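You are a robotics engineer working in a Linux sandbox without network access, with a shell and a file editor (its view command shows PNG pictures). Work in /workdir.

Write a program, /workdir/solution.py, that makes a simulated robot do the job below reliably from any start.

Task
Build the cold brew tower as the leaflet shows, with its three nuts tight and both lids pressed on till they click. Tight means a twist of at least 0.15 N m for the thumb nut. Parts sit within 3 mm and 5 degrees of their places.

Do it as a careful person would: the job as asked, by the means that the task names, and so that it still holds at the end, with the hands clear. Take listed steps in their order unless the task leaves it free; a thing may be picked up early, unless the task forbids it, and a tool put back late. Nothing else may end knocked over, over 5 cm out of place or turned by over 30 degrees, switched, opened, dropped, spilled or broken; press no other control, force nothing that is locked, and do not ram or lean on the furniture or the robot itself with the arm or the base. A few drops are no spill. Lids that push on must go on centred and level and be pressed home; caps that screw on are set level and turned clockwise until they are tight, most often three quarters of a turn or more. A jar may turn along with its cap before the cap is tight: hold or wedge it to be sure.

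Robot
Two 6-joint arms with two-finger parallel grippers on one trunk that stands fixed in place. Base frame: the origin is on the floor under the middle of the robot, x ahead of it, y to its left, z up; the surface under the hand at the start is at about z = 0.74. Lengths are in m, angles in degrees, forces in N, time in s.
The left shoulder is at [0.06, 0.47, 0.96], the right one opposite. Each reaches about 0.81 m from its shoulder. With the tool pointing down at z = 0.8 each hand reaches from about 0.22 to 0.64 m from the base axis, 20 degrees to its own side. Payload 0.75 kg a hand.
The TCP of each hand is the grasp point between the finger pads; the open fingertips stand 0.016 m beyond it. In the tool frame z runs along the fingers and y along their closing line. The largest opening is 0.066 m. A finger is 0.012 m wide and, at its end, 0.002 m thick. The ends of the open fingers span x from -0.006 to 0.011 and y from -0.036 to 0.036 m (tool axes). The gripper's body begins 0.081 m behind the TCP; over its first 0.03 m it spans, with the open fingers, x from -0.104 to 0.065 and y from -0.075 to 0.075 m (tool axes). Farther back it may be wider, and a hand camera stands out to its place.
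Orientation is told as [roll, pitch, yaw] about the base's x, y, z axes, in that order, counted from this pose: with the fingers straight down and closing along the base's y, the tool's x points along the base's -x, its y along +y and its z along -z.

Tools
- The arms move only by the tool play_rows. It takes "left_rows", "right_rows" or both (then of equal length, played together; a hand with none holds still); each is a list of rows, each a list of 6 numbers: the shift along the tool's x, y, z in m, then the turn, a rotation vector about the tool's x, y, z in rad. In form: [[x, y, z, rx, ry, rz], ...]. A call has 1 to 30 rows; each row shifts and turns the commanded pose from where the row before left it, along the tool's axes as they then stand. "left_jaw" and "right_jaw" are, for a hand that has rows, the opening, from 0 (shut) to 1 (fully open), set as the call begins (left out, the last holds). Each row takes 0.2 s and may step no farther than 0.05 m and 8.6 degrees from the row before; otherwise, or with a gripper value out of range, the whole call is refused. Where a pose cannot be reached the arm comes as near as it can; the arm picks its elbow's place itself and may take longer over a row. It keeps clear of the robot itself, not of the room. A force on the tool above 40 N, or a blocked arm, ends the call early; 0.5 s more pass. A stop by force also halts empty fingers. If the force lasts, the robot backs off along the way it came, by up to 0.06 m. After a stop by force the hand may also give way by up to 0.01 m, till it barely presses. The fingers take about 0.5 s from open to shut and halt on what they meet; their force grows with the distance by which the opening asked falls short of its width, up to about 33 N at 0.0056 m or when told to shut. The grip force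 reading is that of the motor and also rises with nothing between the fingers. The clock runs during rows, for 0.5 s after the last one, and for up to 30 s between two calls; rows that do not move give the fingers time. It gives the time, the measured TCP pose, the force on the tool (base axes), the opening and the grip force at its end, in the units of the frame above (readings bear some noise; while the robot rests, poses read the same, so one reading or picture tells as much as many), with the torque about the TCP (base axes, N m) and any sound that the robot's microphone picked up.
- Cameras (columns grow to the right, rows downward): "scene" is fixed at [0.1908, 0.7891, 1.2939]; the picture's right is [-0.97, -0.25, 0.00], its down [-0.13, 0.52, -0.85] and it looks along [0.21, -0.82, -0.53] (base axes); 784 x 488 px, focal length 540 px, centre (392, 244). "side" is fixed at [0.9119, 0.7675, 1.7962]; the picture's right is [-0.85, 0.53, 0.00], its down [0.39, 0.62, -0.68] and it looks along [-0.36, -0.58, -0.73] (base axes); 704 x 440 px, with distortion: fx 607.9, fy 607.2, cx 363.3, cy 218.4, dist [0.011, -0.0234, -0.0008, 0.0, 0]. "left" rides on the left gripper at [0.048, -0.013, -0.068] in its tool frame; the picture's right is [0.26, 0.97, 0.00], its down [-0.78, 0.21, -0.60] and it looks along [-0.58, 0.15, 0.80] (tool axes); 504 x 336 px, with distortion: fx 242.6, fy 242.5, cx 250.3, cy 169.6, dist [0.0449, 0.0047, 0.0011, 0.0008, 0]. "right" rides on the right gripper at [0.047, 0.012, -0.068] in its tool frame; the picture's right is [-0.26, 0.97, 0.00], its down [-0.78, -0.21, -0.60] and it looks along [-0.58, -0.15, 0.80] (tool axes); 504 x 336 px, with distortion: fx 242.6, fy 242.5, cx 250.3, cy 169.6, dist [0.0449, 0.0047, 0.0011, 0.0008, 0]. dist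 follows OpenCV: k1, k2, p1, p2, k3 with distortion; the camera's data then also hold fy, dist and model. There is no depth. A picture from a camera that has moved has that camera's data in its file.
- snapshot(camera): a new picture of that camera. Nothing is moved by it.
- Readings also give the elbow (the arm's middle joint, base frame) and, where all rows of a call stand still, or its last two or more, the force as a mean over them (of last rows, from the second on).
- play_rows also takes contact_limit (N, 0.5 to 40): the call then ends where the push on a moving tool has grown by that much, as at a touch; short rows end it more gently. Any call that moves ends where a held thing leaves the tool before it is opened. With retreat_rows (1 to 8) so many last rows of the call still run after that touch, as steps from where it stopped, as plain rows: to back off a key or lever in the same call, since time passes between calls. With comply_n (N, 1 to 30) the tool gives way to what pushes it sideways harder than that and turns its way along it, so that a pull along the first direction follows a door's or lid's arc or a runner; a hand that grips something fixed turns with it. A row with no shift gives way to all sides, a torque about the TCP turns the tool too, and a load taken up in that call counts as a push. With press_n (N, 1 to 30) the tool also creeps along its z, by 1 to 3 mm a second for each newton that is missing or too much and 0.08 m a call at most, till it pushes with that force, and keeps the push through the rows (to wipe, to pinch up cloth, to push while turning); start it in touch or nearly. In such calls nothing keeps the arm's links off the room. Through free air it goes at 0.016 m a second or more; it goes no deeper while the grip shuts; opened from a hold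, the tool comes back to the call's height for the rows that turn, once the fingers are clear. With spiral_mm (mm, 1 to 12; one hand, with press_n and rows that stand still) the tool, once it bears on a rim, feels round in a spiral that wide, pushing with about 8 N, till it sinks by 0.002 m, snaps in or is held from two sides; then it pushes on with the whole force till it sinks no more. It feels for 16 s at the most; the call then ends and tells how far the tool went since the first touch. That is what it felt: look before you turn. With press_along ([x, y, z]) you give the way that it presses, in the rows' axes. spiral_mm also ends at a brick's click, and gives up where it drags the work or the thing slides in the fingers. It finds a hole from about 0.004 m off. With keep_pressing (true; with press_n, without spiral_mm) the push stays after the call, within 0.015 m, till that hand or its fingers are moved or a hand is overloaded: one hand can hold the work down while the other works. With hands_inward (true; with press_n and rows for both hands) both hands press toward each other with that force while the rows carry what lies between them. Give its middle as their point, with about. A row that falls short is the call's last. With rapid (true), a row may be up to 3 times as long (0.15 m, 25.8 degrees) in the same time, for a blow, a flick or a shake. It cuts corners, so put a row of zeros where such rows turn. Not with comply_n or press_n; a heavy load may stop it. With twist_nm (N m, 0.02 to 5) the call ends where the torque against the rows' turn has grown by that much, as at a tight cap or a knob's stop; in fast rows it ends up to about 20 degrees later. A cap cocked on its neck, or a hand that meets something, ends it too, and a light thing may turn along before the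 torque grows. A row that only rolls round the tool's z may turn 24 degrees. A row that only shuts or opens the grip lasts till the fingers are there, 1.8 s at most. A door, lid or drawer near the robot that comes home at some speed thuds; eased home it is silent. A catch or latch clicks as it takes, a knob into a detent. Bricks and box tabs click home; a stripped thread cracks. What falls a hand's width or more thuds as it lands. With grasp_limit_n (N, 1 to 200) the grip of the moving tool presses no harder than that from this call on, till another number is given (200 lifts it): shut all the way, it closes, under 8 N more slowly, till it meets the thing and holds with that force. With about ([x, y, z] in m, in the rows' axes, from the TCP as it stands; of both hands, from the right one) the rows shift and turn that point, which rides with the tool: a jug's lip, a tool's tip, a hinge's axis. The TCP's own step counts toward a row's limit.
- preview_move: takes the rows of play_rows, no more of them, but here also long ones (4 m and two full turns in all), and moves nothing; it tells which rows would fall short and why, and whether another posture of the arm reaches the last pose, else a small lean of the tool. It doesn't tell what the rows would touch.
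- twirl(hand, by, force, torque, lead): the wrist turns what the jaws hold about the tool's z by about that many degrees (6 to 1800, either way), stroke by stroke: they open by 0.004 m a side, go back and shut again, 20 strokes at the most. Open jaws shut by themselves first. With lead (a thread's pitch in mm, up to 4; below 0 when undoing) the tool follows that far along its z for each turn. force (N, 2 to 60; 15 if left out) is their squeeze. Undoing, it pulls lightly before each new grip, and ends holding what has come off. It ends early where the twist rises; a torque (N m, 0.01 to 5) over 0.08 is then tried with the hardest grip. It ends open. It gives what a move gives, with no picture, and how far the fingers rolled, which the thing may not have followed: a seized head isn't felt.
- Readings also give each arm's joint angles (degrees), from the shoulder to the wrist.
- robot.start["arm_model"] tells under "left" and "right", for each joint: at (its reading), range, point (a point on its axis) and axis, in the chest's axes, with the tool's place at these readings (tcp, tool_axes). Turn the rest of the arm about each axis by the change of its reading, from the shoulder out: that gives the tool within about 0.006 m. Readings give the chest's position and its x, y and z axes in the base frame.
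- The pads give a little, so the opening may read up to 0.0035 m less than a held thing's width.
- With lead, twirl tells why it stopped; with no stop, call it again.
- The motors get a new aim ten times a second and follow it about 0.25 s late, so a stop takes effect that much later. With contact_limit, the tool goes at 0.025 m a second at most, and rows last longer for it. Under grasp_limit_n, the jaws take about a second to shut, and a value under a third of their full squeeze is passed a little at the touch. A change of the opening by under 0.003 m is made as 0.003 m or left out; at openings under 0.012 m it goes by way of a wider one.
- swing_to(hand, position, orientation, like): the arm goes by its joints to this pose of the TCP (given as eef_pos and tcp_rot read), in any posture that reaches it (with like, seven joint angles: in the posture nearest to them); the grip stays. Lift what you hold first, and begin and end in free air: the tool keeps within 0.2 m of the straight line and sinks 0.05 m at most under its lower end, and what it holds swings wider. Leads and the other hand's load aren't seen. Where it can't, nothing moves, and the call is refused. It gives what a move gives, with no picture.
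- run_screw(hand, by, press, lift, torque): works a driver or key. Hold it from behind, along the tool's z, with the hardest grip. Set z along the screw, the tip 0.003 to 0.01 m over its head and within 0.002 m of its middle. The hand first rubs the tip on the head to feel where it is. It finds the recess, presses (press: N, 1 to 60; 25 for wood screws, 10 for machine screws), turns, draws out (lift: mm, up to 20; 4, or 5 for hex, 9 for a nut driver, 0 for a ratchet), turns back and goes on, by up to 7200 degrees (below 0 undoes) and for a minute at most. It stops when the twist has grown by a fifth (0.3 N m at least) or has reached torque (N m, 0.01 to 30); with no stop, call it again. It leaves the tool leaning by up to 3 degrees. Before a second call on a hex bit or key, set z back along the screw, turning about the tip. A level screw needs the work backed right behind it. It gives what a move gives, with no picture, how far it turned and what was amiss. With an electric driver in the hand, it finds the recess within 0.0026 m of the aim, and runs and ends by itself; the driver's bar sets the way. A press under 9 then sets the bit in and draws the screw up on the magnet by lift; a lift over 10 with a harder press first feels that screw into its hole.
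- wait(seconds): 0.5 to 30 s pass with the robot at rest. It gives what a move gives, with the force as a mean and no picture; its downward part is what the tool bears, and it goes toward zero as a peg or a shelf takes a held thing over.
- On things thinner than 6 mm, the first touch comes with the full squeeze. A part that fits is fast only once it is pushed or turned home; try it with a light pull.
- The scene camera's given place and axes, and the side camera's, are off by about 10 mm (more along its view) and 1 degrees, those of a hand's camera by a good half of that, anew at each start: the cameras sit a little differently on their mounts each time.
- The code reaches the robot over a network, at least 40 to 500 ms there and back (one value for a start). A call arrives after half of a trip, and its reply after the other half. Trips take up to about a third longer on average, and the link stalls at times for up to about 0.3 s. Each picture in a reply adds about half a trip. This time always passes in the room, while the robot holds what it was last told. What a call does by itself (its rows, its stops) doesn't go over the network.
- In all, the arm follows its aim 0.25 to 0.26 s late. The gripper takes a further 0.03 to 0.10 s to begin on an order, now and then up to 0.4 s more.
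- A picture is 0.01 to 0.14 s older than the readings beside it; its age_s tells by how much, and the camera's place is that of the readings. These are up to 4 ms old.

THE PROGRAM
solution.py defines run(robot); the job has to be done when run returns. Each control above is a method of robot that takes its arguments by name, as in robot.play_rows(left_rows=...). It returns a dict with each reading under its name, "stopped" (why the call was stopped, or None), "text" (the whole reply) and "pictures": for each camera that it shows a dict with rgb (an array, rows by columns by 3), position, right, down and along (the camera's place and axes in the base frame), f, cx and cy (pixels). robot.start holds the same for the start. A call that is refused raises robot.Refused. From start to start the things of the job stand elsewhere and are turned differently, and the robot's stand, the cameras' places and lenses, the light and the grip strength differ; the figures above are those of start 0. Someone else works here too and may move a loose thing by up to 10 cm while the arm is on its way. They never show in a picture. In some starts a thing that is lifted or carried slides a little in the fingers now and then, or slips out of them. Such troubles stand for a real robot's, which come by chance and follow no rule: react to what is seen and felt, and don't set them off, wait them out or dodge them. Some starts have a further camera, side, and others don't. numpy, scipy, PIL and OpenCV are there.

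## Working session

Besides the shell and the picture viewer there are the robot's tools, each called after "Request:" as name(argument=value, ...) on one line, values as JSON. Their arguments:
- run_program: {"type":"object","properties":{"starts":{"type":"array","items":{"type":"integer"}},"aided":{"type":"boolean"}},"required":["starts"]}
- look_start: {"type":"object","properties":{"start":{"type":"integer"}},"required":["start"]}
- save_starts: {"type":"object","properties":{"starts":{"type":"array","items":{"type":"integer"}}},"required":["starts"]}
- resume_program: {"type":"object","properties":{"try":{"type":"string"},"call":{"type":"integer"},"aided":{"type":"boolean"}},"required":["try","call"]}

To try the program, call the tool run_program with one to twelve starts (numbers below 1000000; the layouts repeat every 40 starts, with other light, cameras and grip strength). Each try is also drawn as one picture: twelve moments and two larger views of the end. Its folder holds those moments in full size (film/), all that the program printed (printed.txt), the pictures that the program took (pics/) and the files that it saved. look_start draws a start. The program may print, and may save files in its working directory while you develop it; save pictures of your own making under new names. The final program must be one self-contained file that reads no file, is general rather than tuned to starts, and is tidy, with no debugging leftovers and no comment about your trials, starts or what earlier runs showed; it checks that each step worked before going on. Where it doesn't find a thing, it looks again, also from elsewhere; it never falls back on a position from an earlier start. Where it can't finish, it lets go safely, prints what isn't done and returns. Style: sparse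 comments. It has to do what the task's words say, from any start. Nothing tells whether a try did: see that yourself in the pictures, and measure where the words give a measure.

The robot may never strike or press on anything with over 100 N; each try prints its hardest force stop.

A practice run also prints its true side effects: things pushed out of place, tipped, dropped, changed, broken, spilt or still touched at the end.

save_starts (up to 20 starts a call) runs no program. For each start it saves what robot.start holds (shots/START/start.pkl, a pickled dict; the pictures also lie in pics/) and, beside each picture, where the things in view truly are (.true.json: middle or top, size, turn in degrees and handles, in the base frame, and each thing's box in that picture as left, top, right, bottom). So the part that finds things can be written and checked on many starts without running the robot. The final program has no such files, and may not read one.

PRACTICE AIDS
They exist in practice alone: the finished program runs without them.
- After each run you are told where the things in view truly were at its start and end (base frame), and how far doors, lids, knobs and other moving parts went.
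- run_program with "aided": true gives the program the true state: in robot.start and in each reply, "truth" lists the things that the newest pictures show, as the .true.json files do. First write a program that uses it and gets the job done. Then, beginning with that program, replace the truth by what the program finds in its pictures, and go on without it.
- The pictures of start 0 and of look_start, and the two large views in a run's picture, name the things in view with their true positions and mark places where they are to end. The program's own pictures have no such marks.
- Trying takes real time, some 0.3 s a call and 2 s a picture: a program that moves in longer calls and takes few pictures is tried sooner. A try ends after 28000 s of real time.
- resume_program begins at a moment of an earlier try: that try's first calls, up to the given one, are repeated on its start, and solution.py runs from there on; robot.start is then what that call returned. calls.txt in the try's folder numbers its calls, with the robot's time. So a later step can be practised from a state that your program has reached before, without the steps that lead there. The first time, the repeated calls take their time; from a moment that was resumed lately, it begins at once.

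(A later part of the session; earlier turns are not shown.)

```bash
cd /workdir; cat src/a_kin.py src/b_space.py src/c_arm.py
```

```text
"""Builds the cold brew tower with two arms, guided by the hand cameras."""
import collections
import contextlib
import functools
import itertools

import cv2
import numpy as np
from scipy import ndimage, sparse
from scipy.spatial import ConvexHull, cKDTree
from scipy.spatial.transform import Rotation

MM = 0.001
DEG = np.pi / 180
UP = np.array([0.0, 0.0, 1.0])
TABLE, TRAY = 0.74, 0.745


class Trouble(Exception):
    pass


class Halted(Trouble):
    pass


class NoWay(Trouble):
    pass


class Awkward(Trouble):
    """A part sits in the hand so that it has to be taken anew."""


# ---------------------------------------------------------------- kinematics

SHOULDER = {"left": np.array([0.06, 0.47, 0.96]), "right": np.array([0.06, -0.47, 0.96])}
SENSE = {"left": np.array([-1, 1, 1, -1, 1, -1.0]), "right": np.ones(6)}
UPPER_ARM, FOREARM, HAND = np.array([0.05955, 0.0, 0.3]), 0.3, 0.19974
LOWEST = np.radians([-110, -60, 22, -160, -80, -162])
HIGHEST = np.radians([110, 68.5, 160, 160, 119, 162])
DOWN = np.diag([-1.0, 1.0, -1.0])


def norm(v):
    return np.linalg.norm(v, axis=-1)


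def unit(v):
    return v / norm(v)[..., None]


def turn(axis, angle):
    c, s = np.cos(angle), np.sin(angle)
    i, j = (axis + 1) % 3, (axis + 2) % 3
    m = np.zeros(np.shape(angle) + (3, 3))
    m[..., axis, axis] = 1
    m[..., i, i], m[..., j, j], m[..., j, i], m[..., i, j] = c, c, s, -s
    return m


def from_rotvec(v):
    return Rotation.from_rotvec(v).as_matrix()


def to_rotvec(m):
    return Rotation.from_matrix(m).as_rotvec()


def frame(rotation=None, position=(0, 0, 0)):
    rotation = np.eye(3) if rotation is None else rotation
    t = np.zeros(np.broadcast_shapes(rotation.shape[:-2], np.shape(position)[:-1]) + (4, 4))
    t[..., :3, :3], t[..., :3, 3], t[..., 3, 3] = rotation, position, 1
    return t


def inverse(t):
    return np.linalg.inv(t)


def carry(t, points):
    return np.asarray(points) @ np.swapaxes(t[..., :3, :3], -1, -2) + (
        t[..., None, :3, 3] if t.ndim > 2 else t[:3, 3])


def shifted(t, shift):
    return frame(t[..., :3, :3], t[..., :3, 3] + shift)


def heading(angle):
    return np.array([np.cos(angle), np.sin(angle), 0.0])


def bearing(v):
    return np.arctan2(v[1], v[0])


def wrap(angle, period=2 * np.pi):
    return (angle + period / 2) % period - period / 2


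def aim(azimuth, tilt, roll=0.0):
    """Tool axes with the fingers leaning by tilt from straight down towards azimuth."""
    return turn(2, azimuth) @ turn(1, -tilt) @ DOWN @ turn(2, roll)


def links(hand, q):
    """The tool's pose, a point on each joint's axis, and the axes."""
    q = np.asarray(q)
    waist = turn(2, q[..., 0])
    upper = waist @ turn(1, q[..., 1])
    fore = upper @ turn(1, q[..., 2])
    rolled = fore @ turn(2, q[..., 3])
    tool = rolled @ turn(1, q[..., 4]) @ turn(2, q[..., 5])
    elbow = SHOULDER[hand] + upper @ UPPER_ARM
    wrist = elbow + FOREARM * fore[..., 2]
    shoulder = SHOULDER[hand] + 0 * elbow
    points = np.stack([shoulder, shoulder, elbow, wrist, wrist, wrist], -2)
    axes = np.stack([waist[..., 2], waist[..., 1], waist[..., 1], fore[..., 2], rolled[..., 1], tool[..., 2]], -2)
    return frame(tool, wrist + HAND * tool[..., 2]), points, axes


def forward(hand, q):
    return links(hand, q)[0]


def jacobian(hand, q, point=None):
    pose, points, axes = links(hand, q)
    point = pose[:3, 3] if point is None else point
    return np.hstack([np.cross(axes, point - points), axes]).T


def joints(hand, pose, like=None):
    """Elbow-up joint angles for a pose, the wrist as near to like as it gets; None out of reach."""
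    r = pose[:3, :3]
    w = pose[:3, 3] - HAND * r[:, 2] - SHOULDER[hand]
    d, upper = norm(w), norm(UPPER_ARM)
    if not 0.1 < d < upper + FOREARM:
        return None
    slope = np.arctan2(np.hypot(w[0], w[1]), w[2])
    q0 = bearing(w)
    q1 = slope - np.arccos((upper**2 + d * d - FOREARM**2) / (2 * upper * d)) - np.arctan2(UPPER_ARM[0], UPPER_ARM[2])
    q2 = slope + np.arccos((FOREARM**2 + d * d - upper**2) / (2 * FOREARM * d)) - q1
    m = (turn(2, q0) @ turn(1, q1 + q2)).T @ r
    near = 0.0 if like is None else like[3]
    q3 = near + wrap(np.arctan2(m[1, 2], m[0, 2]) - near, np.pi)
    m = turn(2, q3).T @ m
    q4 = np.arctan2(m[0, 2], m[2, 2])
    m = turn(1, q4).T @ m
    q5 = np.arctan2(m[1, 0], m[0, 0])
    return np.array([q0, q1, q2, q3, q4, q5 if like is None else like[5] + wrap(q5 - like[5])])


def gravity_torque(hand, q):
    pose, points, axes = links(hand, q)
    elbow, wrist, along = points[..., 2, :], points[..., 3, :], pose[..., :3, 2]
    masses = [(0.8, (SHOULDER[hand] + elbow) / 2, 2), (0.7, 0.39 * elbow + 0.61 * wrist, 3),
              (0.75, wrist + 0.084 * along, 5)]
    return sum(-9.81 * mass * np.cross(axes, centre[..., None, :] - points)[..., 2] * (np.arange(6) < count)
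               for mass, centre, count in masses)


def blend(start, end, count):
    """Poses evenly spaced from start (left out) to end."""
    t = np.arange(1, count + 1)[:, None] / count
    spin = to_rotvec(end[:3, :3] @ start[:3, :3].T)
    return frame(from_rotvec(t * spin) @ start[:3, :3], start[:3, 3] + t * (end[:3, 3] - start[:3, 3]))


def twisted(pose, twist):
    """A pose shifted and turned in its own axes."""
    return pose @ frame(from_rotvec(twist[3:]), twist[:3])


def apart(a, b):
    """Distance and angle between two poses."""
    return norm(a[..., :3, 3] - b[..., :3, 3]), norm(to_rotvec(a[..., :3, :3] @ np.swapaxes(b[..., :3, :3], -1, -2)))


def trace(hand, poses, like=None):
    """Joint angles through a row of poses; None if one is out of reach."""
    path = []
    for pose in poses:
        like = joints(hand, pose, like)
        if like is None:
            return None
        path.append(like)


def leeway(path):
    """The least angle between a path and the ends of the joints' travel."""
    return min((path - LOWEST).min(), (HIGHEST - path).min())


# ---------------------------------------------------------------- clearance

# Cross-sections (z, x from, x to, y from, y to) in mm, in the axes that the right tool has with the joints beyond at zero.
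FINGER = [(16, -2, 8.5, 0, 2), (0, -8, 13, 0, 10), (-20, -17, 20, 1, 19), (-40, -25, 27, 2, 25),
          (-55, -30, 29, 3, 28), (-81, -21, 20, 3, 28)]
PALM = [[(-79, -26, 24, -75, 75), (-100, -30, 27, -75, 75), (-109, -30, 20, -75, 75)],
        [(-106, -40, 14, -17, 17), (-126, -40, 14, -17, 17), (-132, -40, 19, -19, 19)],
        [(-68, 55, 59, 4, 24), (-79, 44, 66, 4, 24), (-91, 48, 54, 4, 24)],
        [(-79, 20, 50, 8, 20), (-88, 20, 50, 8, 20)],
        [(-98, -110, -104, -23, 23), (-116, -121, -56, -23, 23), (-123, -123, -56, -23, 23), (-139, -92, -78, -23, 23)],
        [(-113, -70, -38, -16, 16), (-134, -70, -38, -16, 16)]]
WRIST = [(-131, -36, 13, -16, 16), (-141, -36, 13, -29, 29), (-168, -36, 13, -29, 29), (-213, -13, 13, -29, 29)]
CUFF = [(-186, -19, 19, -25, 25), (-245, -21, 21, -25, 25), (-268, -33, 33, -33, 33)]
BEAM = [(-268, -22, 22, -48, 48), (-325, -22, 22, -48, 48), (-360, -20, 20, -20, 20), (-420, -20, 20, -20, 20),
        (-460, -28, 28, -52, 52), (-525, -28, 28, -52, 52)]
CHAIN = np.tri(4, 6, 2)
LEVER = np.array([0.75, 0.75, 0.55, 0.2, 0.22, 0.12])
PARKED = {"left": np.radians([12, -22, 105, 0, 85, 0]), "right": np.radians([-12, -22, 105, 0, 85, 0])}
FULLY_OPEN, UPPER_RADIUS, ROOMY, FAR = 0.066, 0.05, 0.022, 0.06


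def pieces(hand, width):
    half = width / MM / 2
    fingers = [[(z, x0, x1, side * (half + y0), side * (half + y1)) for z, x0, x1, y0, y1 in FINGER] for side in (1, -1)]
    mirror = np.array([1, 1, 1, 1, 1] if hand == "right" else [1, 1, 1, -1, -1])
    return [np.array(piece) * mirror * MM for piece in fingers + PALM]


def spaced(a, b, step):
    return np.linspace(a, b, int(np.ceil(np.max(np.abs(np.subtract(b, a))) / step)) + 1)


def skin(sections, step):
    points = []
    levels = np.vstack([spaced(a, b, step)[1:] for a, b in zip(sections, sections[1:])])
    for i, (z, x0, x1, y0, y1) in enumerate([sections[0], *levels]):
        x, y = np.meshgrid(spaced(x0, x1, step), spaced(y0, y1, step))
        outside = np.ones(x.shape, bool)
        outside[1:-1, 1:-1] = i in (0, len(levels))
        points.append(np.column_stack([x[outside], y[outside], np.full(outside.sum(), z)]))
    return np.vstack(points)


@functools.cache
def link_points(hand, width_mm, fine):
    """Points on the forearm, its rolling end, the wrist and the hand."""
    links = [skin(np.array(piece) * MM, step * MM if fine else 0.02) for piece, step in ((BEAM, 13), (CUFF, 9), (WRIST, 6))]
    return links + [np.vstack([skin(piece, 0.006 if fine else 0.02) for piece in pieces(hand, width_mm * MM)])]


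@functools.cache
def hand_planes(hand, width_mm):
    return [ConvexHull(skin(piece, 1.0)).equations for piece in pieces(hand, width_mm * MM)]


def posed(hand, q, body):
    return [carry(link, points) for link, points in zip(forward(hand, q * CHAIN), body)]


def gap_to_rings(points, rings):
    """Distance from points to upright rings, each (x, y, inner radius, outer radius, low, high)."""
    x, y, z = np.moveaxis(points.astype(np.float32), -1, 0)[..., None]
    cx, cy, inner, outer, low, high = np.asarray(rings, np.float32).reshape(-1, 6).T
    r = np.sqrt((x - cx) ** 2 + (y - cy) ** 2)
    aside, over = np.maximum(r - outer, inner - r), np.maximum(z - high, low - z)
    return np.where(np.minimum(aside, over) > 0, np.sqrt(aside**2 + over**2), np.maximum(aside, over)).min(-1, initial=1)


def gap_to_segment(points, a, b):
    t = np.clip((points - a) @ (b - a) / ((b - a) @ (b - a)), 0, 1)
    return norm(points - a - t[..., None] * (b - a))


class Space:
    """What one arm has to keep clear of, as things stand now."""

    def __init__(self, arm, rings, leaflet, width=None, load=True, other=True):
        self.hand, self.snags, self.leaflet, partner = arm.hand, arm.snags, leaflet, arm.partner
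        self.rings = np.array([[*SHOULDER[h][:2], 0, 0.085, 0, 0.99] for h in SHOULDER] + list(rings))
        self.bodies = {fine: arm.body(fine, width, load) for fine in (True, False)}
        self.other = other and cKDTree(np.vstack(
            [points for q in (partner.q, *partner.ahead) for points in posed(partner.hand, q, partner.body(True))]))
        self.other_upper = links(partner.hand, partner.q)[1][[0, 2]]

    def gap(self, points, reach):
        """The least distance from the points to anything, if it is within reach."""
        x, y, z = points.T
        centre, normal = self.leaflet
        behind = np.maximum((centre - points) @ normal, np.maximum(z - 1.01, np.abs(y - centre[1]) - 0.24))
        gap = min(reach, z.min() - TABLE + 0.006, behind.min(), np.maximum(x - 0.19, z - 0.84).min(),
                  gap_to_segment(points, *self.other_upper).min() - UPPER_RADIUS)
        low, high = points.min(0), points.max(0)
        beside = norm(self.rings[:, :2] - np.clip(self.rings[:, :2], low[:2], high[:2])) - self.rings[:, 3]
        near = self.rings[np.maximum(beside, low[2] - self.rings[:, 5]) < max(gap, 0)]
        if len(near):
            gap = min(gap, gap_to_rings(points[z < near[:, 5].max() + FAR], near).min())
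        if self.other and gap > 0:
            gap = min(gap, self.other.query(points, distance_upper_bound=gap)[0].min())
        return gap

    def clearance(self, q, fine=True):
        body = posed(self.hand, q, self.bodies[fine])
        gap = min(gap_to_segment(body[-1], *links(self.hand, q)[1][[0, 2]]).min() - 0.04, 0.03 if fine else FAR)
        for points in body[::-1]:
            gap = self.gap(points, gap)
        return gap

    def free(self, a, b, margin):
        """Whether the joints can go straight from a to b; margin gives the clearance needed at each posture."""
        if any(self.clearance(q, False) < margin(q) for q in a + np.outer([0.5, 0.2, 0.8], b - a)):
            return False
        t = 0.0
        while t < 1:
            q = a + t * (b - a)
            gap = self.clearance(q, False) - 0.012
            if gap < margin(q):
                gap = self.clearance(q)
            if gap < margin(q):
                return False
            t += max(gap - margin(q) / 2, 0.008) / max(LEVER @ np.abs(b - a), 1e-6)
        return True

    def exits(self, root):
        """Postures a little up or back from one."""
        pose, back = forward(self.hand, root), -heading(root[0])
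        ways = itertools.product((0.05, 0.12, 0.22), (UP, -pose[:3, 2], unit(UP + back), back))
        postures = [joints(self.hand, shifted(pose, length * direction), root) for length, direction in ways]
        return [q for q in postures if q is not None and leeway(q) > 0]

    def route(self, start, goal, thorough=True):
        """Corners of a free path for the joints, both ends included; it may be tight only near tight ends."""
        ends = np.array([start, goal])
        margins = np.array([min(0.8 * gap, gap - MM) for gap in map(self.clearance, ends)])

        @functools.cache
        def free(a, b, growth):
            return self.free(np.array(a), np.array(b), lambda q: min(ROOMY, *(margins + growth * np.abs(q - ends) @ LEVER)))

        if free(tuple(start), tuple(goal), 0.06):
            return [start, goal]
        outs, ins = ([[tuple(end)]] + [[tuple(end), tuple(q)] for q in self.exits(end)] for end in ends)
        options = sorted(itertools.product(outs, [[], [tuple(PARKED[self.hand])]], ins), key=lambda option: (
            np.abs(np.diff(option[0] + option[1] + option[2][::-1], axis=0)).max(1) + 0.3).sum())
        for growth, (out, via, back) in itertools.product((0.06, 0.0)[:1 + thorough], options):
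            middle = out[-1:] + via + back[-1:]
            if all(free(way[0], way[-1], 0.0) for way in (out, back)) and all(map(free, middle, middle[1:], [growth] * 2)):
                return list(np.array(out + via + back[::-1]))
        trees = [[list(np.array(way)) for way in ways if free(way[0], way[-1], 0.0)] or [[end]]
                 for ways, end in zip((outs, ins), ends)]
        return self.wander(trees, lambda q: min(ROOMY, *margins), 900 * thorough)

    def wander(self, trees, margin, patience):
        rng = np.random.default_rng()
        for step in range(patience):
            mine, theirs = trees[step % 2], trees[1 - step % 2]
            wish = rng.uniform(LOWEST, HIGHEST) * [0.7, 0.7, 0.9, 0.6, 1, 0.7]
            branch = min(mine, key=lambda b: norm(b[-1] - wish))
            q = branch[-1] + (wish - branch[-1]) * min(1, rng.uniform(0.1, 0.8) / norm(wish - branch[-1]))
            if leeway(q) < 0 or not self.free(branch[-1], q, margin):
                continue
            mine.append(branch + [q])
            meeting = min(theirs, key=lambda b: norm(b[-1] - q))
            if self.free(q, meeting[-1], margin):
                path = (mine[-1] + meeting[::-1])[::-1 if step % 2 else 1]
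                short = path[:1]
                while len(path) > 1:
                    path = path[next(i for i in range(len(path) - 1, 0, -1)
                                     if i == 1 or self.free(path[0], path[i], margin)):]
                    short.append(path[0])
                return short
        raise NoWay(f"no free way for the {self.hand} arm")


# ---------------------------------------------------------------- arms

SINGULAR = 7 * DEG
STIFFNESS = np.array([3.3, 3.3, 3.0, 1.95, 1.95, 1.0]) / DEG


def from_reading(position, angles):
    return frame(Rotation.from_euler("xyz", angles, degrees=True).as_matrix() @ DOWN, position)


def lag(hand, q):
    """How far gravity carries each joint past its order, and how far friction holds it back."""
    load = gravity_torque(hand, q)
    sag = load * [0, 0.143, 0.15, 1.3, 0.5, 0] + [0, 0.25, 0, 0, 0, 0]
    band = np.abs(load) * [0, 0.0925, 0, 0, 0, 0] + [0.24, 0.05, 0.48, 0.1, 0.15, 0.5]
    return sag * DEG, band * DEG


class Arm:
    """One arm, moved in terms of its true joint angles."""

    def __init__(self, robot, hand):
        self.robot, self.hand = robot, hand
        self.partner = self.load = self.grip = self.aimed = self.way_out = None
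        self.offset, self.push, self.bias = np.zeros((3, 6))
        self.fingers, self.white = np.zeros(3), np.ones(3)
        self.in_step, self.ahead, self.snags = False, [], []
        self.heard = ""
        self.read(robot.start)
        self.lens = robot.start["pictures"][hand]
        self.mount = self.nominal_mount = inverse(self.pose) @ camera_pose(self.lens)

    @property
    def q(self):
        return self.reading + self.offset

    @property
    def pose(self):
        return forward(self.hand, self.q)

    def body(self, fine, width=None, load=True):
        *arm, hand = link_points(self.hand, round((self.width if width is None else width) / MM), fine)
        held = [carry(self.load.seat, self.load.shape.skin)] if load and self.load else []
        return [*arm, np.vstack([hand + self.fingers, *held])]

    def read(self, reply):
        q = np.radians(np.delete(reply[self.hand + "_joint angles"], 2)) * SENSE[self.hand]
        told, model = from_reading(reply[self.hand + "_eef_pos"], reply[self.hand + "_tcp_rot"]), forward(self.hand, q)
        miss = np.r_[told[:3, 3] - model[:3, 3], to_rotvec(told[:3, :3] @ model[:3, :3].T)]
        weight = np.repeat([10.0, 1.0], 3)
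        j = jacobian(self.hand, q) * weight[:, None]
        self.reading = q + np.linalg.solve(j.T @ j + np.eye(6), j.T @ (miss * weight))
        self.width = reply[self.hand + "_grip_width"]
        self.force, self.torque = (np.array(reply[f"{self.hand}_wrist_{kind}"]) for kind in ("force", "torque"))

    def take(self, reply, both=False):
        self.read(reply)
        self.partner.read(reply)
        self.heard += str(reply.get("heard") or "")
        amiss = reply.get("stopped") or next((key for key in reply if "out of reach" in key), None)
        for arm in (self, self.partner)[:1 + both] if amiss else ():
            arm.aimed = forward(arm.hand, arm.reading - lag(arm.hand, arm.q)[0])
            arm.in_step, arm.push = False, np.zeros(6)
        for arm in (self, self.partner):
            if arm.load and (arm.width < max(arm.grip.width - 7 * MM, 0.7 * MM) or arm is self and "left the tool" in str(amiss)):
                say('DROPPED', arm.load.name, arm.load.place * 1000, arm.width, amiss)  #D
                amiss = f"the {arm.load.name} has slipped from the fingers"
                arm.load.astray = True
                arm.unload(frame(None, [*arm.load.place[:2], TABLE]))
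        if amiss:
            raise Halted(str(amiss))

    def unload(self, pose):
        self.load.holder, self.load.seat, self.load = None, pose, None

    def orders(self, path):
        """Orders that bring the joints along a path in spite of sag and friction."""
        sag, band = lag(self.hand, path)
        at, orders = self.q, []
        for q, down, drag in zip(path, sag, band):
            moving = np.abs(q - at) > 0.045 * DEG
            self.push = np.where(moving, np.sign(q - at) * drag, self.push)
            at = np.where(moving, q, at)
            orders.append(at - self.offset - down + self.push + self.bias)
        return np.array(orders)

    def swing(self, q):
        order = self.orders(np.array([q]))[0]
        pose = forward(self.hand, order)
        angles = Rotation.from_matrix(pose[:3, :3] @ DOWN.T).as_euler("xyz", degrees=True)
        like = np.insert(np.degrees(order) * SENSE[self.hand], 2, 0)
        reply = self.robot.swing_to(hand=self.hand, position=pose[:3, 3].tolist(), orientation=angles.tolist(),
                                    like=like.tolist())
        self.aimed, self.in_step = pose, True
        self.take(reply)

    def rows(self, orders):
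        """Orders as rows, which the robot takes to four decimals."""
        rows = []
        for goal in forward(self.hand, orders):
            distance, angle = apart(self.aimed, goal)
            for pose in blend(self.aimed, goal, 1 + int(max(distance / 0.048, angle / (8.4 * DEG)))):
                step = inverse(self.aimed) @ pose
                rows.append(np.r_[step[:3, 3], to_rotvec(step[:3, :3])].round(4))
                self.aimed = twisted(self.aimed, rows[-1])
        return np.array(rows)

    def send(self, orders, partners=None, rest=2, **options):
        """Plays orders, perhaps with the other arm's, and then rests for some rows."""
        rows = {arm.hand + "_rows": arm.rows(own) for arm, own in ((self, orders), (self.partner, partners)) if own is not None}
        count = max(map(len, rows.values())) + rest
        for part in np.array_split(np.arange(count), 1 + (count - 1) // 30):
            chunks = {key: np.pad(own, ((0, count), (0, 0)))[part].tolist() for key, own in rows.items()}
            self.take(self.robot.play_rows(**chunks, **options), len(rows) > 1)

    def follow(self, path, speed=0.18, **options):
        """Goes through a dense path of joint angles, easing in and out."""
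        path = np.vstack([self.q, path])
        poses = forward(self.hand, path)
        distance, angle = apart(poses[:-1], poses[1:])
        effort = np.maximum(np.maximum(distance, 0.27 * angle), 0.2 * np.abs(np.diff(path, axis=0)).max(1))
        rows = np.r_[0, np.cumsum(effort / (0.2 * speed) + 1e-9)]
        count = int(rows[-1] + (2.5 if speed > 0.05 else 1))
        pace = np.minimum(np.minimum(np.arange(count) + 1, count - np.arange(count)), 3 if speed > 0.05 else 1)
        marks = np.cumsum(pace) / pace.sum() * rows[-1]
        self.send(self.orders(np.column_stack([np.interp(marks, rows, angles) for angles in path.T])), **options)

    def go(self, goal, speed=0.18):
        """Straight in the joints; the stretch where the wrist is straight is left to swing_to."""
        self.bias = np.zeros(6)
        if not self.in_step:
            self.swing(self.q)
        start = self.q
        if start[4] * goal[4] < 0 or min(abs(start[4]), abs(goal[4])) < SINGULAR:
            line = np.linspace(start, goal, 100)
            inside = np.flatnonzero(np.abs(line[:, 4]) < SINGULAR)
            if inside[0] > 10:
                self.follow(line[:inside[0]], speed)
            if inside[-1] > 85:
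                return self.swing(goal)
            self.swing(line[inside[-1]])
        self.follow(np.linspace(self.q, goal, 30), speed)

    def line(self, goal, speed=0.08):
        """The tool goes straight to a pose."""
        distance, angle = apart(self.pose, goal)
        path = trace(self.hand, blend(self.pose, goal, 1 + int(max(distance / 0.005, angle / (2 * DEG)))), self.q)
        if path is None or leeway(path) < -2 * DEG:
            raise Trouble(f"out of the {self.hand} arm's reach")
        self.follow(path, speed)

    def settle(self, goal, within, tries, points=(0, 0, 0)):
        """Small moves till some points that ride with the tool are where the goal has them."""
        q = joints(self.hand, goal, self.q)
        if q is None:
            raise Trouble(f"out of the {self.hand} arm's reach")
        for _ in range(tries):
            if norm((carry(self.pose, points) - carry(goal, points)) * [1, 1, 0.4]).max() < within:
                return
            self.push = np.zeros(6)
            self.send(self.orders(np.array([q])), rest=1)
            self.bias = np.clip(self.bias + 0.3 * (q - self.q), -0.4 * DEG, 0.4 * DEG)

    def bear(self, pose, point, force):
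        """Gives each joint the lead with which a point of the tool, held up at this pose, pushes straight down."""
        q = joints(self.hand, pose, self.q)
        lead = jacobian(self.hand, q, carry(pose, point))[:3].T @ (-force * UP) / STIFFNESS
        self.send(np.array([q - self.offset - lag(self.hand, q)[0] + lead]))

    def jaws(self, width, force=200.0):
        jaw = float(np.clip(width / FULLY_OPEN, 0, 1))
        self.take(self.robot.play_rows(**{self.hand + "_rows": [[0.0] * 6], self.hand + "_jaw": jaw},
                                       grasp_limit_n=force))

    def open_wide(self):
        if self.width < 0.06 and not self.load:
            self.jaws(FULLY_OPEN)

    def wait(self, seconds):
        self.take(self.robot.wait(seconds=seconds))

    def look(self):
        picture = self.robot.snapshot(camera=self.hand)["pictures"][self.hand]
        reading = joints(self.hand, camera_pose(picture) @ inverse(self.nominal_mount), self.reading)
        if reading is not None and np.abs(reading - self.reading).max() < 4 * DEG:
            self.reading = reading
        return View(self, picture)

    def glimpse(self, q):
        """The view that the camera would have at these joint angles."""
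        view = View(self, self.lens)
        view.readings[self.hand] = q - self.offset
        view.locate()
        return view
```

```bash
cd /workdir; cat src/d_view.py src/e_parts.py
```

```text
# ---------------------------------------------------------------- cameras

GAMMA = 0.7


def camera_pose(picture):
    u, _, v = np.linalg.svd(np.column_stack([picture["right"], picture["down"], picture["along"]]))
    return frame(u @ v, picture["position"])


class View:
    """A picture of a hand's camera, with the state of both arms."""

    def __init__(self, arm, picture):
        self.arm, self.rgb = arm, np.asarray(picture["rgb"])
        self.focal = np.array([picture["f"], picture.get("fy", picture["f"])])
        self.centre = np.array([picture["cx"], picture["cy"]])
        self.bend = np.asarray(picture.get("dist", np.zeros(5)), float)
        self.readings = {a.hand: a.reading for a in (arm, arm.partner)}
        self.widths = {a.hand: a.width for a in (arm, arm.partner)}
        self.play = np.zeros(6)
        self.locate()

    def tones(self):
        """The picture with its dark parts lifted, so that their edges count as much."""
        return (255 * (self.rgb / 255) ** GAMMA).astype(np.float32)

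    def locate(self):
        arm = self.arm
        self.tools = {a.hand: forward(a.hand, self.readings[a.hand] + a.offset) for a in (arm, arm.partner)}
        self.q = self.readings[arm.hand] + arm.offset + self.play
        self.pose = forward(arm.hand, self.q) @ arm.mount
        self.eye = self.pose[:3, 3]

    def move(self, by):
        """Corrects where the camera and its hand are thought to have been."""
        self.pose, self.tools = by @ self.pose, {**self.tools, self.arm.hand: by @ self.tools[self.arm.hand]}
        self.eye = self.pose[:3, 3]

    def project(self, points):
        """Pixels of points; those behind or far beside the camera end outside the picture."""
        p = (points - self.eye) @ self.pose[:3, :3]
        depth = np.maximum(p[..., 2], 0.5 * np.hypot(p[..., 0], p[..., 1]) + 1e-9)
        x, y = p[..., 0] / depth, p[..., 1] / depth
        k1, k2, p1, p2, k3 = self.bend
        r = x * x + y * y
        gain = 1 + r * (k1 + r * (k2 + r * k3))
        return self.centre + self.focal * np.stack([x * gain + 2 * p1 * x * y + p2 * (r + 2 * x * x),
                                                    y * gain + 2 * p2 * x * y + p1 * (r + 2 * y * y)], -1)

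    def straightened(self, pixels):
        matrix = np.column_stack([np.vstack([np.diag(self.focal), [0, 0]]), [*self.centre, 1]])
        return cv2.undistortPoints(np.reshape(pixels, (-1, 1, 2)).astype(float), matrix, self.bend).reshape(-1, 2)

    def onto(self, flat, centre, normal):
        """Where the rays through straightened pixels meet a plane."""
        rays = np.column_stack([flat, np.ones(len(flat))]) @ self.pose[:3, :3].T
        return self.eye + rays * ((centre - self.eye) @ normal / (rays @ normal))[:, None]

    def sample(self, image, pixels, order=cv2.INTER_LINEAR):
        grid = np.asarray(pixels, np.float32)
        return cv2.remap(image, grid if grid.ndim == 3 else grid[:, None], None, order).reshape(
            grid.shape[:-1] + image.shape[2:])


def sighting(arm, point, azimuth, slant, distance, roll=0.0, low=12 * DEG):
    """The tool's pose from which its camera sees a point, low off the picture's middle and so clear of the fingers.

    slant is the angle between the line of sight and straight down."""
    sight = turn(1, low) @ arm.mount[:3, 2]
    axis = np.cross(sight, UP)
    axes = aim(azimuth, slant, roll)
    rotation = axes @ from_rotvec(unit(axis) * np.arcsin(norm(axis)))
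    return frame(rotation, point - distance * axes[:, 2] - rotation @ arm.mount[:3, 3])


# ---------------------------------------------------------------- calibration on the leaflet

PRIOR = np.r_[np.full(6, 3 * DEG), np.full(3, 7 * MM), np.full(3, 0.6 * DEG)]
ENCODER = 0.035 * DEG


def camera_jacobian(arm, q):
    """The camera's shift and turn, in its own axes, for the joints' and the mount's errors."""
    pose = forward(arm.hand, q) @ arm.mount
    return np.hstack([np.kron(np.eye(2), pose[:3, :3].T) @ jacobian(arm.hand, q, pose[:3, 3]), np.eye(6)])


def skew(v):
    return np.cross(np.eye(3), v[..., None, :])


def telling_poses(arm, space, centre, count, rng):
    """Postures with the leaflet in view that together tell most about the arm's errors."""
    pool = []
    for azimuth, slant, distance, roll, aside in rng.uniform([-75, 25, 0.24, -65, -0.08], [75, 72, 0.5, 65, 0.08], (900, 5)):
        q = joints(arm.hand, sighting(arm, centre + [0, aside, 0], azimuth * DEG, slant * DEG, distance, roll * DEG))
        if q is not None and leeway(q) > 8 * DEG and q[4] > 20 * DEG and space.clearance(q, False) > 0.02:
            pose = forward(arm.hand, q) @ arm.mount
            back, lever = pose[:3, :3].T, pose[:3, 3] - centre
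            world = np.block([[back, -back @ skew(lever), (back @ lever)[:, None]], [0 * back, back, np.zeros((3, 1))]])
            j = camera_jacobian(arm, q)
            noise = ENCODER**2 * j[:, :6] @ j[:, :6].T + np.diag(np.repeat([0.2 * MM, 0.04 * DEG], 3) ** 2)
            j = np.hstack([j, world])
            pool.append((q, j.T @ np.linalg.solve(noise, j)))
    known, chosen = np.diag(np.r_[PRIOR**-2, np.ones(7)]), []
    for _ in range(min(count, len(pool))):
        q, gain = pool.pop(int(np.argmax([np.linalg.slogdet(known + gain)[1] for _, gain in pool])))
        known = known + gain
        chosen.append(q)
    tour = [arm.q]
    while chosen:
        tour.append(chosen.pop(int(np.argmin([np.abs(q - tour[-1]).max() for q in chosen]))))
    return tour[1:]


def grey_and_mask(view):
    grey = view.rgb.mean(2).astype(np.float32)
    dark = (grey < 0.4 * np.percentile(grey, 97)).astype(np.uint8)
    return grey, 1 - cv2.dilate(cv2.morphologyEx(dark, cv2.MORPH_OPEN, np.ones((7, 7))), np.ones((7, 7)))


def matched_points(views, leaflet):
    """Sightings (view, point, straightened pixel) of features that two pictures share."""
    sift, found = cv2.SIFT_create(900, contrastThreshold=0.015), []
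    for view in views:
        grey, mask = grey_and_mask(view)
        keys, codes = sift.detectAndCompute(grey.astype(np.uint8), mask)
        if len(keys) > 20:
            flat = view.straightened(np.array([key.pt for key in keys]) - 0.25)
            found.append((view, flat, np.sqrt(codes / codes.sum(1, keepdims=True))))
    sightings, points = {view: ([], []) for view in views}, []
    for (one, flat_a, codes_a), (two, flat_b, codes_b) in itertools.combinations(found, 2):
        alike = codes_a @ codes_b.T
        best = alike.argmax(1)
        second, first = np.sqrt(np.maximum(2 - 2 * np.partition(alike, -2, 1)[:, -2:], 0)).T
        a = np.flatnonzero((first < 0.8 * second) & (alike.argmax(0)[best] == np.arange(len(best))))
        if len(a) < 18:
            continue
        agree = cv2.findHomography(flat_a[a], flat_b[best[a]], cv2.RANSAC, 1.2 / one.focal[0])[1]
        a = a[agree.ravel() > 0] if agree is not None else []
        if len(a) < 18:
            continue
        a = a[np.linspace(0, len(a) - 1, 14).astype(int)]
        here, there = one.onto(flat_a[a], *leaflet), two.onto(flat_b[best[a]], *leaflet)
        if np.median(norm(here - there)) < 0.15:
            for view, flat in ((one, flat_a[a]), (two, flat_b[best[a]])):
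                sightings[view][0].extend(range(len(points), len(points) + len(a)))
                sightings[view][1].extend(flat)
            points.extend((here + there) / 2)
    return sightings, np.array(points)


def tracked_points(views, leaflet):
    """Sightings of corners in a mosaic of the leaflet, to a small part of a pixel."""
    centre, normal = leaflet
    across = unit(np.cross(normal, UP))
    axes = np.array([across, np.cross(normal, across)]) * MM
    size = np.array([520, 380])
    grid = centre + (np.dstack(np.meshgrid(*map(np.arange, size))) - size / 2) @ axes
    layers = []
    for view in views:
        pixels = view.project(grid)
        grey, mask = grey_and_mask(view)
        grey, mask = view.sample(grey, pixels, cv2.INTER_CUBIC), view.sample(mask, pixels, cv2.INTER_NEAREST)
        light = cv2.GaussianBlur(grey * mask, (0, 0), 8) / (cv2.GaussianBlur(mask * 1.0, (0, 0), 8) + 1e-6)
        reach = norm(grid - view.eye)
        grain = reach / view.focal[0] / MM / np.maximum((grid - view.eye) @ normal / reach, 0.05) ** 0.7
        layers.append((((grey / (light + 5) - 1) * mask).astype(np.float32), mask, grain, grey))
    weights = [mask / grain**3 for _, mask, grain, _ in layers]
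    mosaic, shade = (np.float32(sum(w * layer[k] for w, layer in zip(weights, layers)) / (sum(weights) + 1e-9)) for k in (0, 3))
    paper = (shade > 0.8 * np.percentile(shade, 90)).astype(np.uint8)
    paper = cv2.erode(cv2.morphologyEx(paper, cv2.MORPH_CLOSE, np.ones((41, 41))), np.ones((15, 15)))
    corners = cv2.goodFeaturesToTrack(mosaic, 300, 0.02, 12, mask=paper, blockSize=9)
    if corners is None:
        raise Trouble("the leaflet can't be made out")
    sightings = {}
    for view, (layer, mask, grain, _) in zip(views, layers):
        soft = cv2.GaussianBlur(mosaic, (0, 0), np.clip(0.6 * np.median(grain), 0.5, 3))
        pair = [np.clip(128 + 200 * image, 0, 255).astype(np.uint8) for image in (soft, layer)]
        moved, kept, _ = cv2.calcOpticalFlowPyrLK(*pair, corners, None, winSize=(21, 21), maxLevel=1, criteria=(3, 30, 0.005))
        whole = cv2.erode(mask, np.ones((25, 25)))
        ids = [i for i, (old, new) in enumerate(zip(corners[:, 0].tolist(), moved[:, 0].tolist()))
               if kept[i] and whole[int(old[1]), int(old[0])] and cv2.matchTemplate(
                   cv2.getRectSubPix(soft, (21, 21), old), cv2.getRectSubPix(layer, (21, 21), new), cv2.TM_CCOEFF_NORMED) > 0.85]
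        if len(ids) >= 12:
            sightings[view] = (ids, view.straightened(view.project(centre + (moved[ids, 0] - size / 2) @ axes)))
    return sightings, centre + (corners[:, 0] - size / 2) @ axes


def reprojection(p, flat, focal, scale):
    """For points in a camera's axes: the misses in pixels, and misses and slopes weighted against outliers."""
    seen = p[:, :2] / p[:, 2:]
    miss = (flat - seen) * focal
    weight = (1 / np.hypot(scale, norm(miss)))[:, None]
    slope = np.dstack([np.broadcast_to(np.eye(2), (len(p), 2, 2)), -seen]) * (focal * weight / p[:, 2:])[..., None]
    return norm(miss), (miss * weight).ravel(), slope, np.dstack([-slope, slope @ skew(p)])


def solve_bundle(normal, right, free):
    """Solves normal equations whose unknowns after the first free ones are points that don't share terms."""
    normal = normal.tocsr()
    points, mixed = normal[free:, free:].tobsr((3, 3)), normal[free:, :free]
    points.data = np.linalg.inv(points.data)
    carried = points @ mixed
    head = np.linalg.solve((normal[:free, :free] - mixed.T @ carried).toarray(), right[:free] - carried.T @ right[free:])
    return np.r_[head, points @ right[free:] - carried @ head]


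def adjust(arms, sightings, points, scales):
    """Bundle adjustment of joint offsets, camera mounts and points; gives the points that fit well."""
    views = [view for view, (ids, _) in sightings.items() if len(ids)]
    if min(sum(view.arm is arm for view in views) for arm in arms) < 4:
        raise Trouble("the leaflet is seen too seldom")
    first, free = points.copy(), 24 + 6 * len(views)
    stiffness = np.r_[PRIOR, PRIOR, np.full(free - 24, ENCODER), np.full(points.size, 0.1)] ** -2
    for scale in scales:
        blocks, misses, fits = [], [], np.zeros(len(points))
        for k, view in enumerate(views):
            ids, flat = map(np.array, sightings[view])
            off, miss, slope, camera = reprojection((points[ids] - view.eye) @ view.pose[:3, :3], flat, view.focal[0], scale)
            np.add.at(fits, ids, off < 2 * scale)
            camera = camera @ camera_jacobian(view.arm, view.q)
            values = np.dstack([camera, camera[..., :6], slope @ view.pose[:3, :3].T]).reshape(-1, 21)
            own = np.r_[12 * arms.index(view.arm) + np.arange(12), 24 + 6 * k + np.arange(6)]
            columns = np.repeat(np.column_stack([np.tile(own, (len(ids), 1)), free + 3 * ids[:, None] + np.arange(3)]), 2, 0)
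            blocks.append(sparse.csr_matrix((values.ravel(), columns.ravel(), 21 * np.arange(len(values) + 1)),
                                            (len(values), len(stiffness))))
            misses.append(miss)
        drift = [inverse(arm.nominal_mount) @ arm.mount for arm in arms]
        state = np.concatenate([np.r_[arm.offset, d[:3, 3], to_rotvec(d[:3, :3])] for arm, d in zip(arms, drift)]
                               + [view.play for view in views] + [(points - first).ravel()])
        j = sparse.vstack(blocks)
        step = solve_bundle(j.T @ j + sparse.diags(stiffness), j.T @ np.concatenate(misses) - stiffness * state, free)
        for arm, change in zip(arms, step[:24].reshape(2, 12)):
            arm.offset, arm.mount = arm.offset + change[:6], twisted(arm.mount, change[6:])
        for view, change in zip(views, step[24:free].reshape(-1, 6)):
            view.play = view.play + change
        for view in sightings:
            view.locate()
        points = points + step[free:].reshape(-1, 3)
    return points[fits >= 2], np.sqrt(np.mean([view.play**2 for view in views]))


def plane_through(points, centre, normal):
    for slack in (0.06, 0.02, 0.008, 0.003):
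        near = points[np.abs((points - centre) @ normal) < slack]
        if len(near) < 40:
            raise Trouble("the leaflet can't be made out")
        centre = near.mean(0)
        normal = np.linalg.svd(near - centre, full_matrices=False)[2][2]
    middle = np.percentile(near, [2, 98], axis=0).mean(0)
    return middle - normal * ((middle - centre) @ normal), normal * np.sign(normal[0])


def calibrate(arms, views, leaflet):
    """Finds the arms' and cameras' errors; gives the leaflet's middle and normal."""
    points, _ = adjust(arms, *matched_points(views, leaflet), scales=(20, 10, 5, 3, 2, 1, 1, 0.5, 0.5))
    leaflet = plane_through(points, np.median(points, 0), leaflet[1])
    for _ in range(2):
        points, play = adjust(arms, *tracked_points(views, leaflet), scales=(1, 0.4, 0.2, 0.2))
        leaflet = plane_through(points, *leaflet)
    if play > 1.5 * ENCODER:
        raise Trouble("the cameras and the joints don't agree")
    return leaflet


def finger_offset(views):
    """How far the open fingertips, as their own camera sees them, lie off their places in the tool."""
    grey = np.percentile([view.rgb.mean(2) for view in views], 85, axis=0).astype(np.float32)
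    view, arm, tips, pixels = views[0], views[0].arm, [], []
    for side in (1, -1):
        tips.append(np.array([8, side * (arm.width / MM / 2 + 0.4), 15.8]) * MM)
        corner, *edges = view.project(carry(forward(arm.hand, view.q), tips[-1] + np.array(
            [[0, 0, 0], [-10, 0, 0], [3, 5 * side, -12]]) * MM))
        around = corner + np.dstack(np.meshgrid(*[np.arange(-20, 20, 0.2)] * 2))
        patch = view.sample(grey, around, cv2.INTER_CUBIC)
        dark = around[patch <= np.percentile(patch, [3, 60]).mean()]
        pixels.append(dark[np.argsort(dark @ unit(edges - corner).sum(0))[:12]].mean(0))
    _, miss, slope, _ = reprojection(carry(inverse(arm.mount), tips), view.straightened(pixels), view.focal[0], 100)
    offset = arm.mount[:3, :3] @ np.linalg.lstsq(slope.reshape(-1, 3), miss, rcond=None)[0]
    return offset if norm(offset) < 5 * MM else np.zeros(3)


# ---------------------------------------------------------------- parts

class Shape:
    """Upright rings (x, y, inner radius, outer radius, low, high), and the edges by which they are seen.

    rims are circles (x, y, radius, height), walls are cylinders (x, y, radius, low, high) seen by their outline."""

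    def __init__(self, rings, rims, walls, opaque):
        self.rings, self.rims = np.reshape(rings, (-1, 6)), np.reshape(rims, (-1, 4))
        self.walls, self.opaque = np.reshape(walls, (-1, 5)), np.reshape(opaque, (-1, 6))
        self.radius, self.height = self.rings[:, [3, 5]].max(0, initial=0)
        self.glass = not len(self.opaque)

    def __add__(self, other):
        return Shape(*(np.vstack(pair) for pair in zip(self.lists(), other.lists())))

    def lists(self):
        return self.rings, self.rims, self.walls, self.opaque

    def at(self, place):
        x, y, z = place
        return Shape(*(rows + by for rows, by in zip(self.lists(), (
            [x, y, 0, 0, z, z], [x, y, 0, z], [x, y, 0, z, z], [x, y, 0, 0, z, z]))))

    def skin(self):
        return np.array([[x, y, z] + r * heading(a) for x, y, _, r, low, high in self.rings
                         for z in spaced(low, high, 0.012) for a in spaced(0, 2 * np.pi, min(1.6, 0.011 / r))[1:]])


def turned(rings, rims, opaque=None):
    """A round shape, from rings (inner, outer, low, high) and rims (radius, height) in mm; glass has no opaque rings."""
    rings, rims, opaque = (np.pad(np.reshape(rows, (-1, size)) * MM, ((0, 0), (2, 0)))
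                           for rows, size in ((rings, 4), (rims, 2), (rings if opaque is None else opaque, 4)))
    return Shape(rings, rims, rings[rings[:, 5] - rings[:, 4] > 4.5 * MM][:, [0, 1, 3, 4, 5]], opaque)


POSTS = np.array([0.055 * heading(k * 120 * DEG) for k in range(3)])
ROD = turned([(0, 3, 20, 235)], [(2.3, 235)])
PLATE = turned([(0, 75, 4, 16), (30.3, 75, 16, 20)], [(75, 4.3), (75, 20), (30.3, 20), (30.3, 16.5)])
BOARD = turned([(16.7, 68, 0, 8)], [(67.9, 0.2), (67.9, 8), (16.7, 0.3), (16.9, 7.5)],
               [(16.7, 68, 0, 7), (16.7, 48, 7, 8), (62, 68, 7, 8)])
HOLE = turned([], [(3.6, 7), (4.6, 8)], [(4.6, 7, 7, 8)])
SHAPES = {
    "base": sum(map(ROD.at, POSTS), PLATE),
    "shelf": sum(map(HOLE.at, POSTS), BOARD),
    "sleeve": turned([(3.5, 9, 0, 95)], [(8.9, 0.5), (8.8, 95), (4.7, 95)]),
    "nut": turned([(0, 7.8, 0, 4.7), (0, 12.3, 4.7, 13.7), (0, 10.3, 13.7, 17.1)], [(7.8, 0.2), (12.3, 4.8), (12.3, 13.7), (10.3, 17.1)]),
    "coaster": turned([(0, 29, 0, 9.5), (26, 29, 9.5, 13)], [(28.9, 0.5), (28.9, 13), (26, 13), (25.8, 9.7)]),
    "beaker": turned([(0, 25, 0, 3), (23, 25, 3, 60)], [(24.2, 60), (25.1, 40.5), (25.1, 30.3), (25.1, 20), (23.5, 3.5)], []),
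    "brown lid": turned([(7.8, 23.2, 0, 10), (7.8, 25.9, 10, 16)], [(23.2, 2.6), (25.9, 10), (25.8, 16), (7.8, 16)]),
    "cup": turned([(0, 15.4, 0, 21), (21, 23, 21, 64)], [(22.4, 64), (22.9, 56), (22.9, 50.2), (22.5, 21.5), (15, 1)], []),
    "filter": turned([(0, 18.5, 0, 4), (0, 2.1, 4, 50), (0, 6.3, 50, 62)], [(18.5, 4.2), (6.3, 49.8), (6.3, 61.3)]),
    "tank": turned([(0, 15.5, 0, 16), (27, 29.1, 16, 72)], [(28, 72), (29, 58), (29, 54), (29, 50), (29, 46), (28, 16.5)], []),
    "pale lid": turned([(3.2, 27.2, 0, 10), (3.2, 29.9, 10, 16)], [(27.2, 2.6), (29.9, 10), (29.8, 16), (3.2, 16)]),
    "needle": turned([(0, 2.5, 0, 76), (0, 8, 76, 89)], [(8.1, 76), (8, 89)])}
YELLOW = {"shelf": 0.45, "sleeve": 0.34, "nut": 0.7, "coaster": 0.33}


class Thing:
    """A part, or a stand-in that covers some parts; its seat is its pose in the room, or in the tool that holds it."""

    def __init__(self, name, seat, shape=None, covers=()):
        self.name, self.seat, self.shape, self.covers = name, seat, shape or SHAPES[name], set(covers)
        self.holder, self.astray, self.home = None, False, None

    @property
    def pose(self):
        return self.holder.pose @ self.seat if self.holder else self.seat

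    @property
    def place(self):
        return self.pose[:3, 3]

    @property
    def outside(self):
        return carry(self.pose, self.shape.skin)

    @property
    def top(self):
        return self.outside[:, 2].max()

    def seen_in(self, view):
        return view.tools[self.holder.hand] @ self.seat if self.holder else self.seat

    def rings(self):
        """Upright rings that cover it, even where it leans."""
        if self.astray:
            return np.array([[*self.place[:2], 0, 0.1 + self.shape.radius, 0, TRAY + self.shape.height]])
        x, y, inner, outer, low, high = self.shape.rings.T
        ends = [carry(self.pose, np.column_stack([x, y, z])) for z in (low, high)]
        lean = norm(self.pose[:2, 2])
        sway, rise = lean * (high - low) / 2, lean * outer
        return np.column_stack([(ends[0] + ends[1])[:, :2] / 2, np.where(inner > 0, inner - sway, -1), outer + sway,
                                np.minimum(*ends)[:, 2] - rise, np.maximum(*ends)[:, 2] + rise])
```

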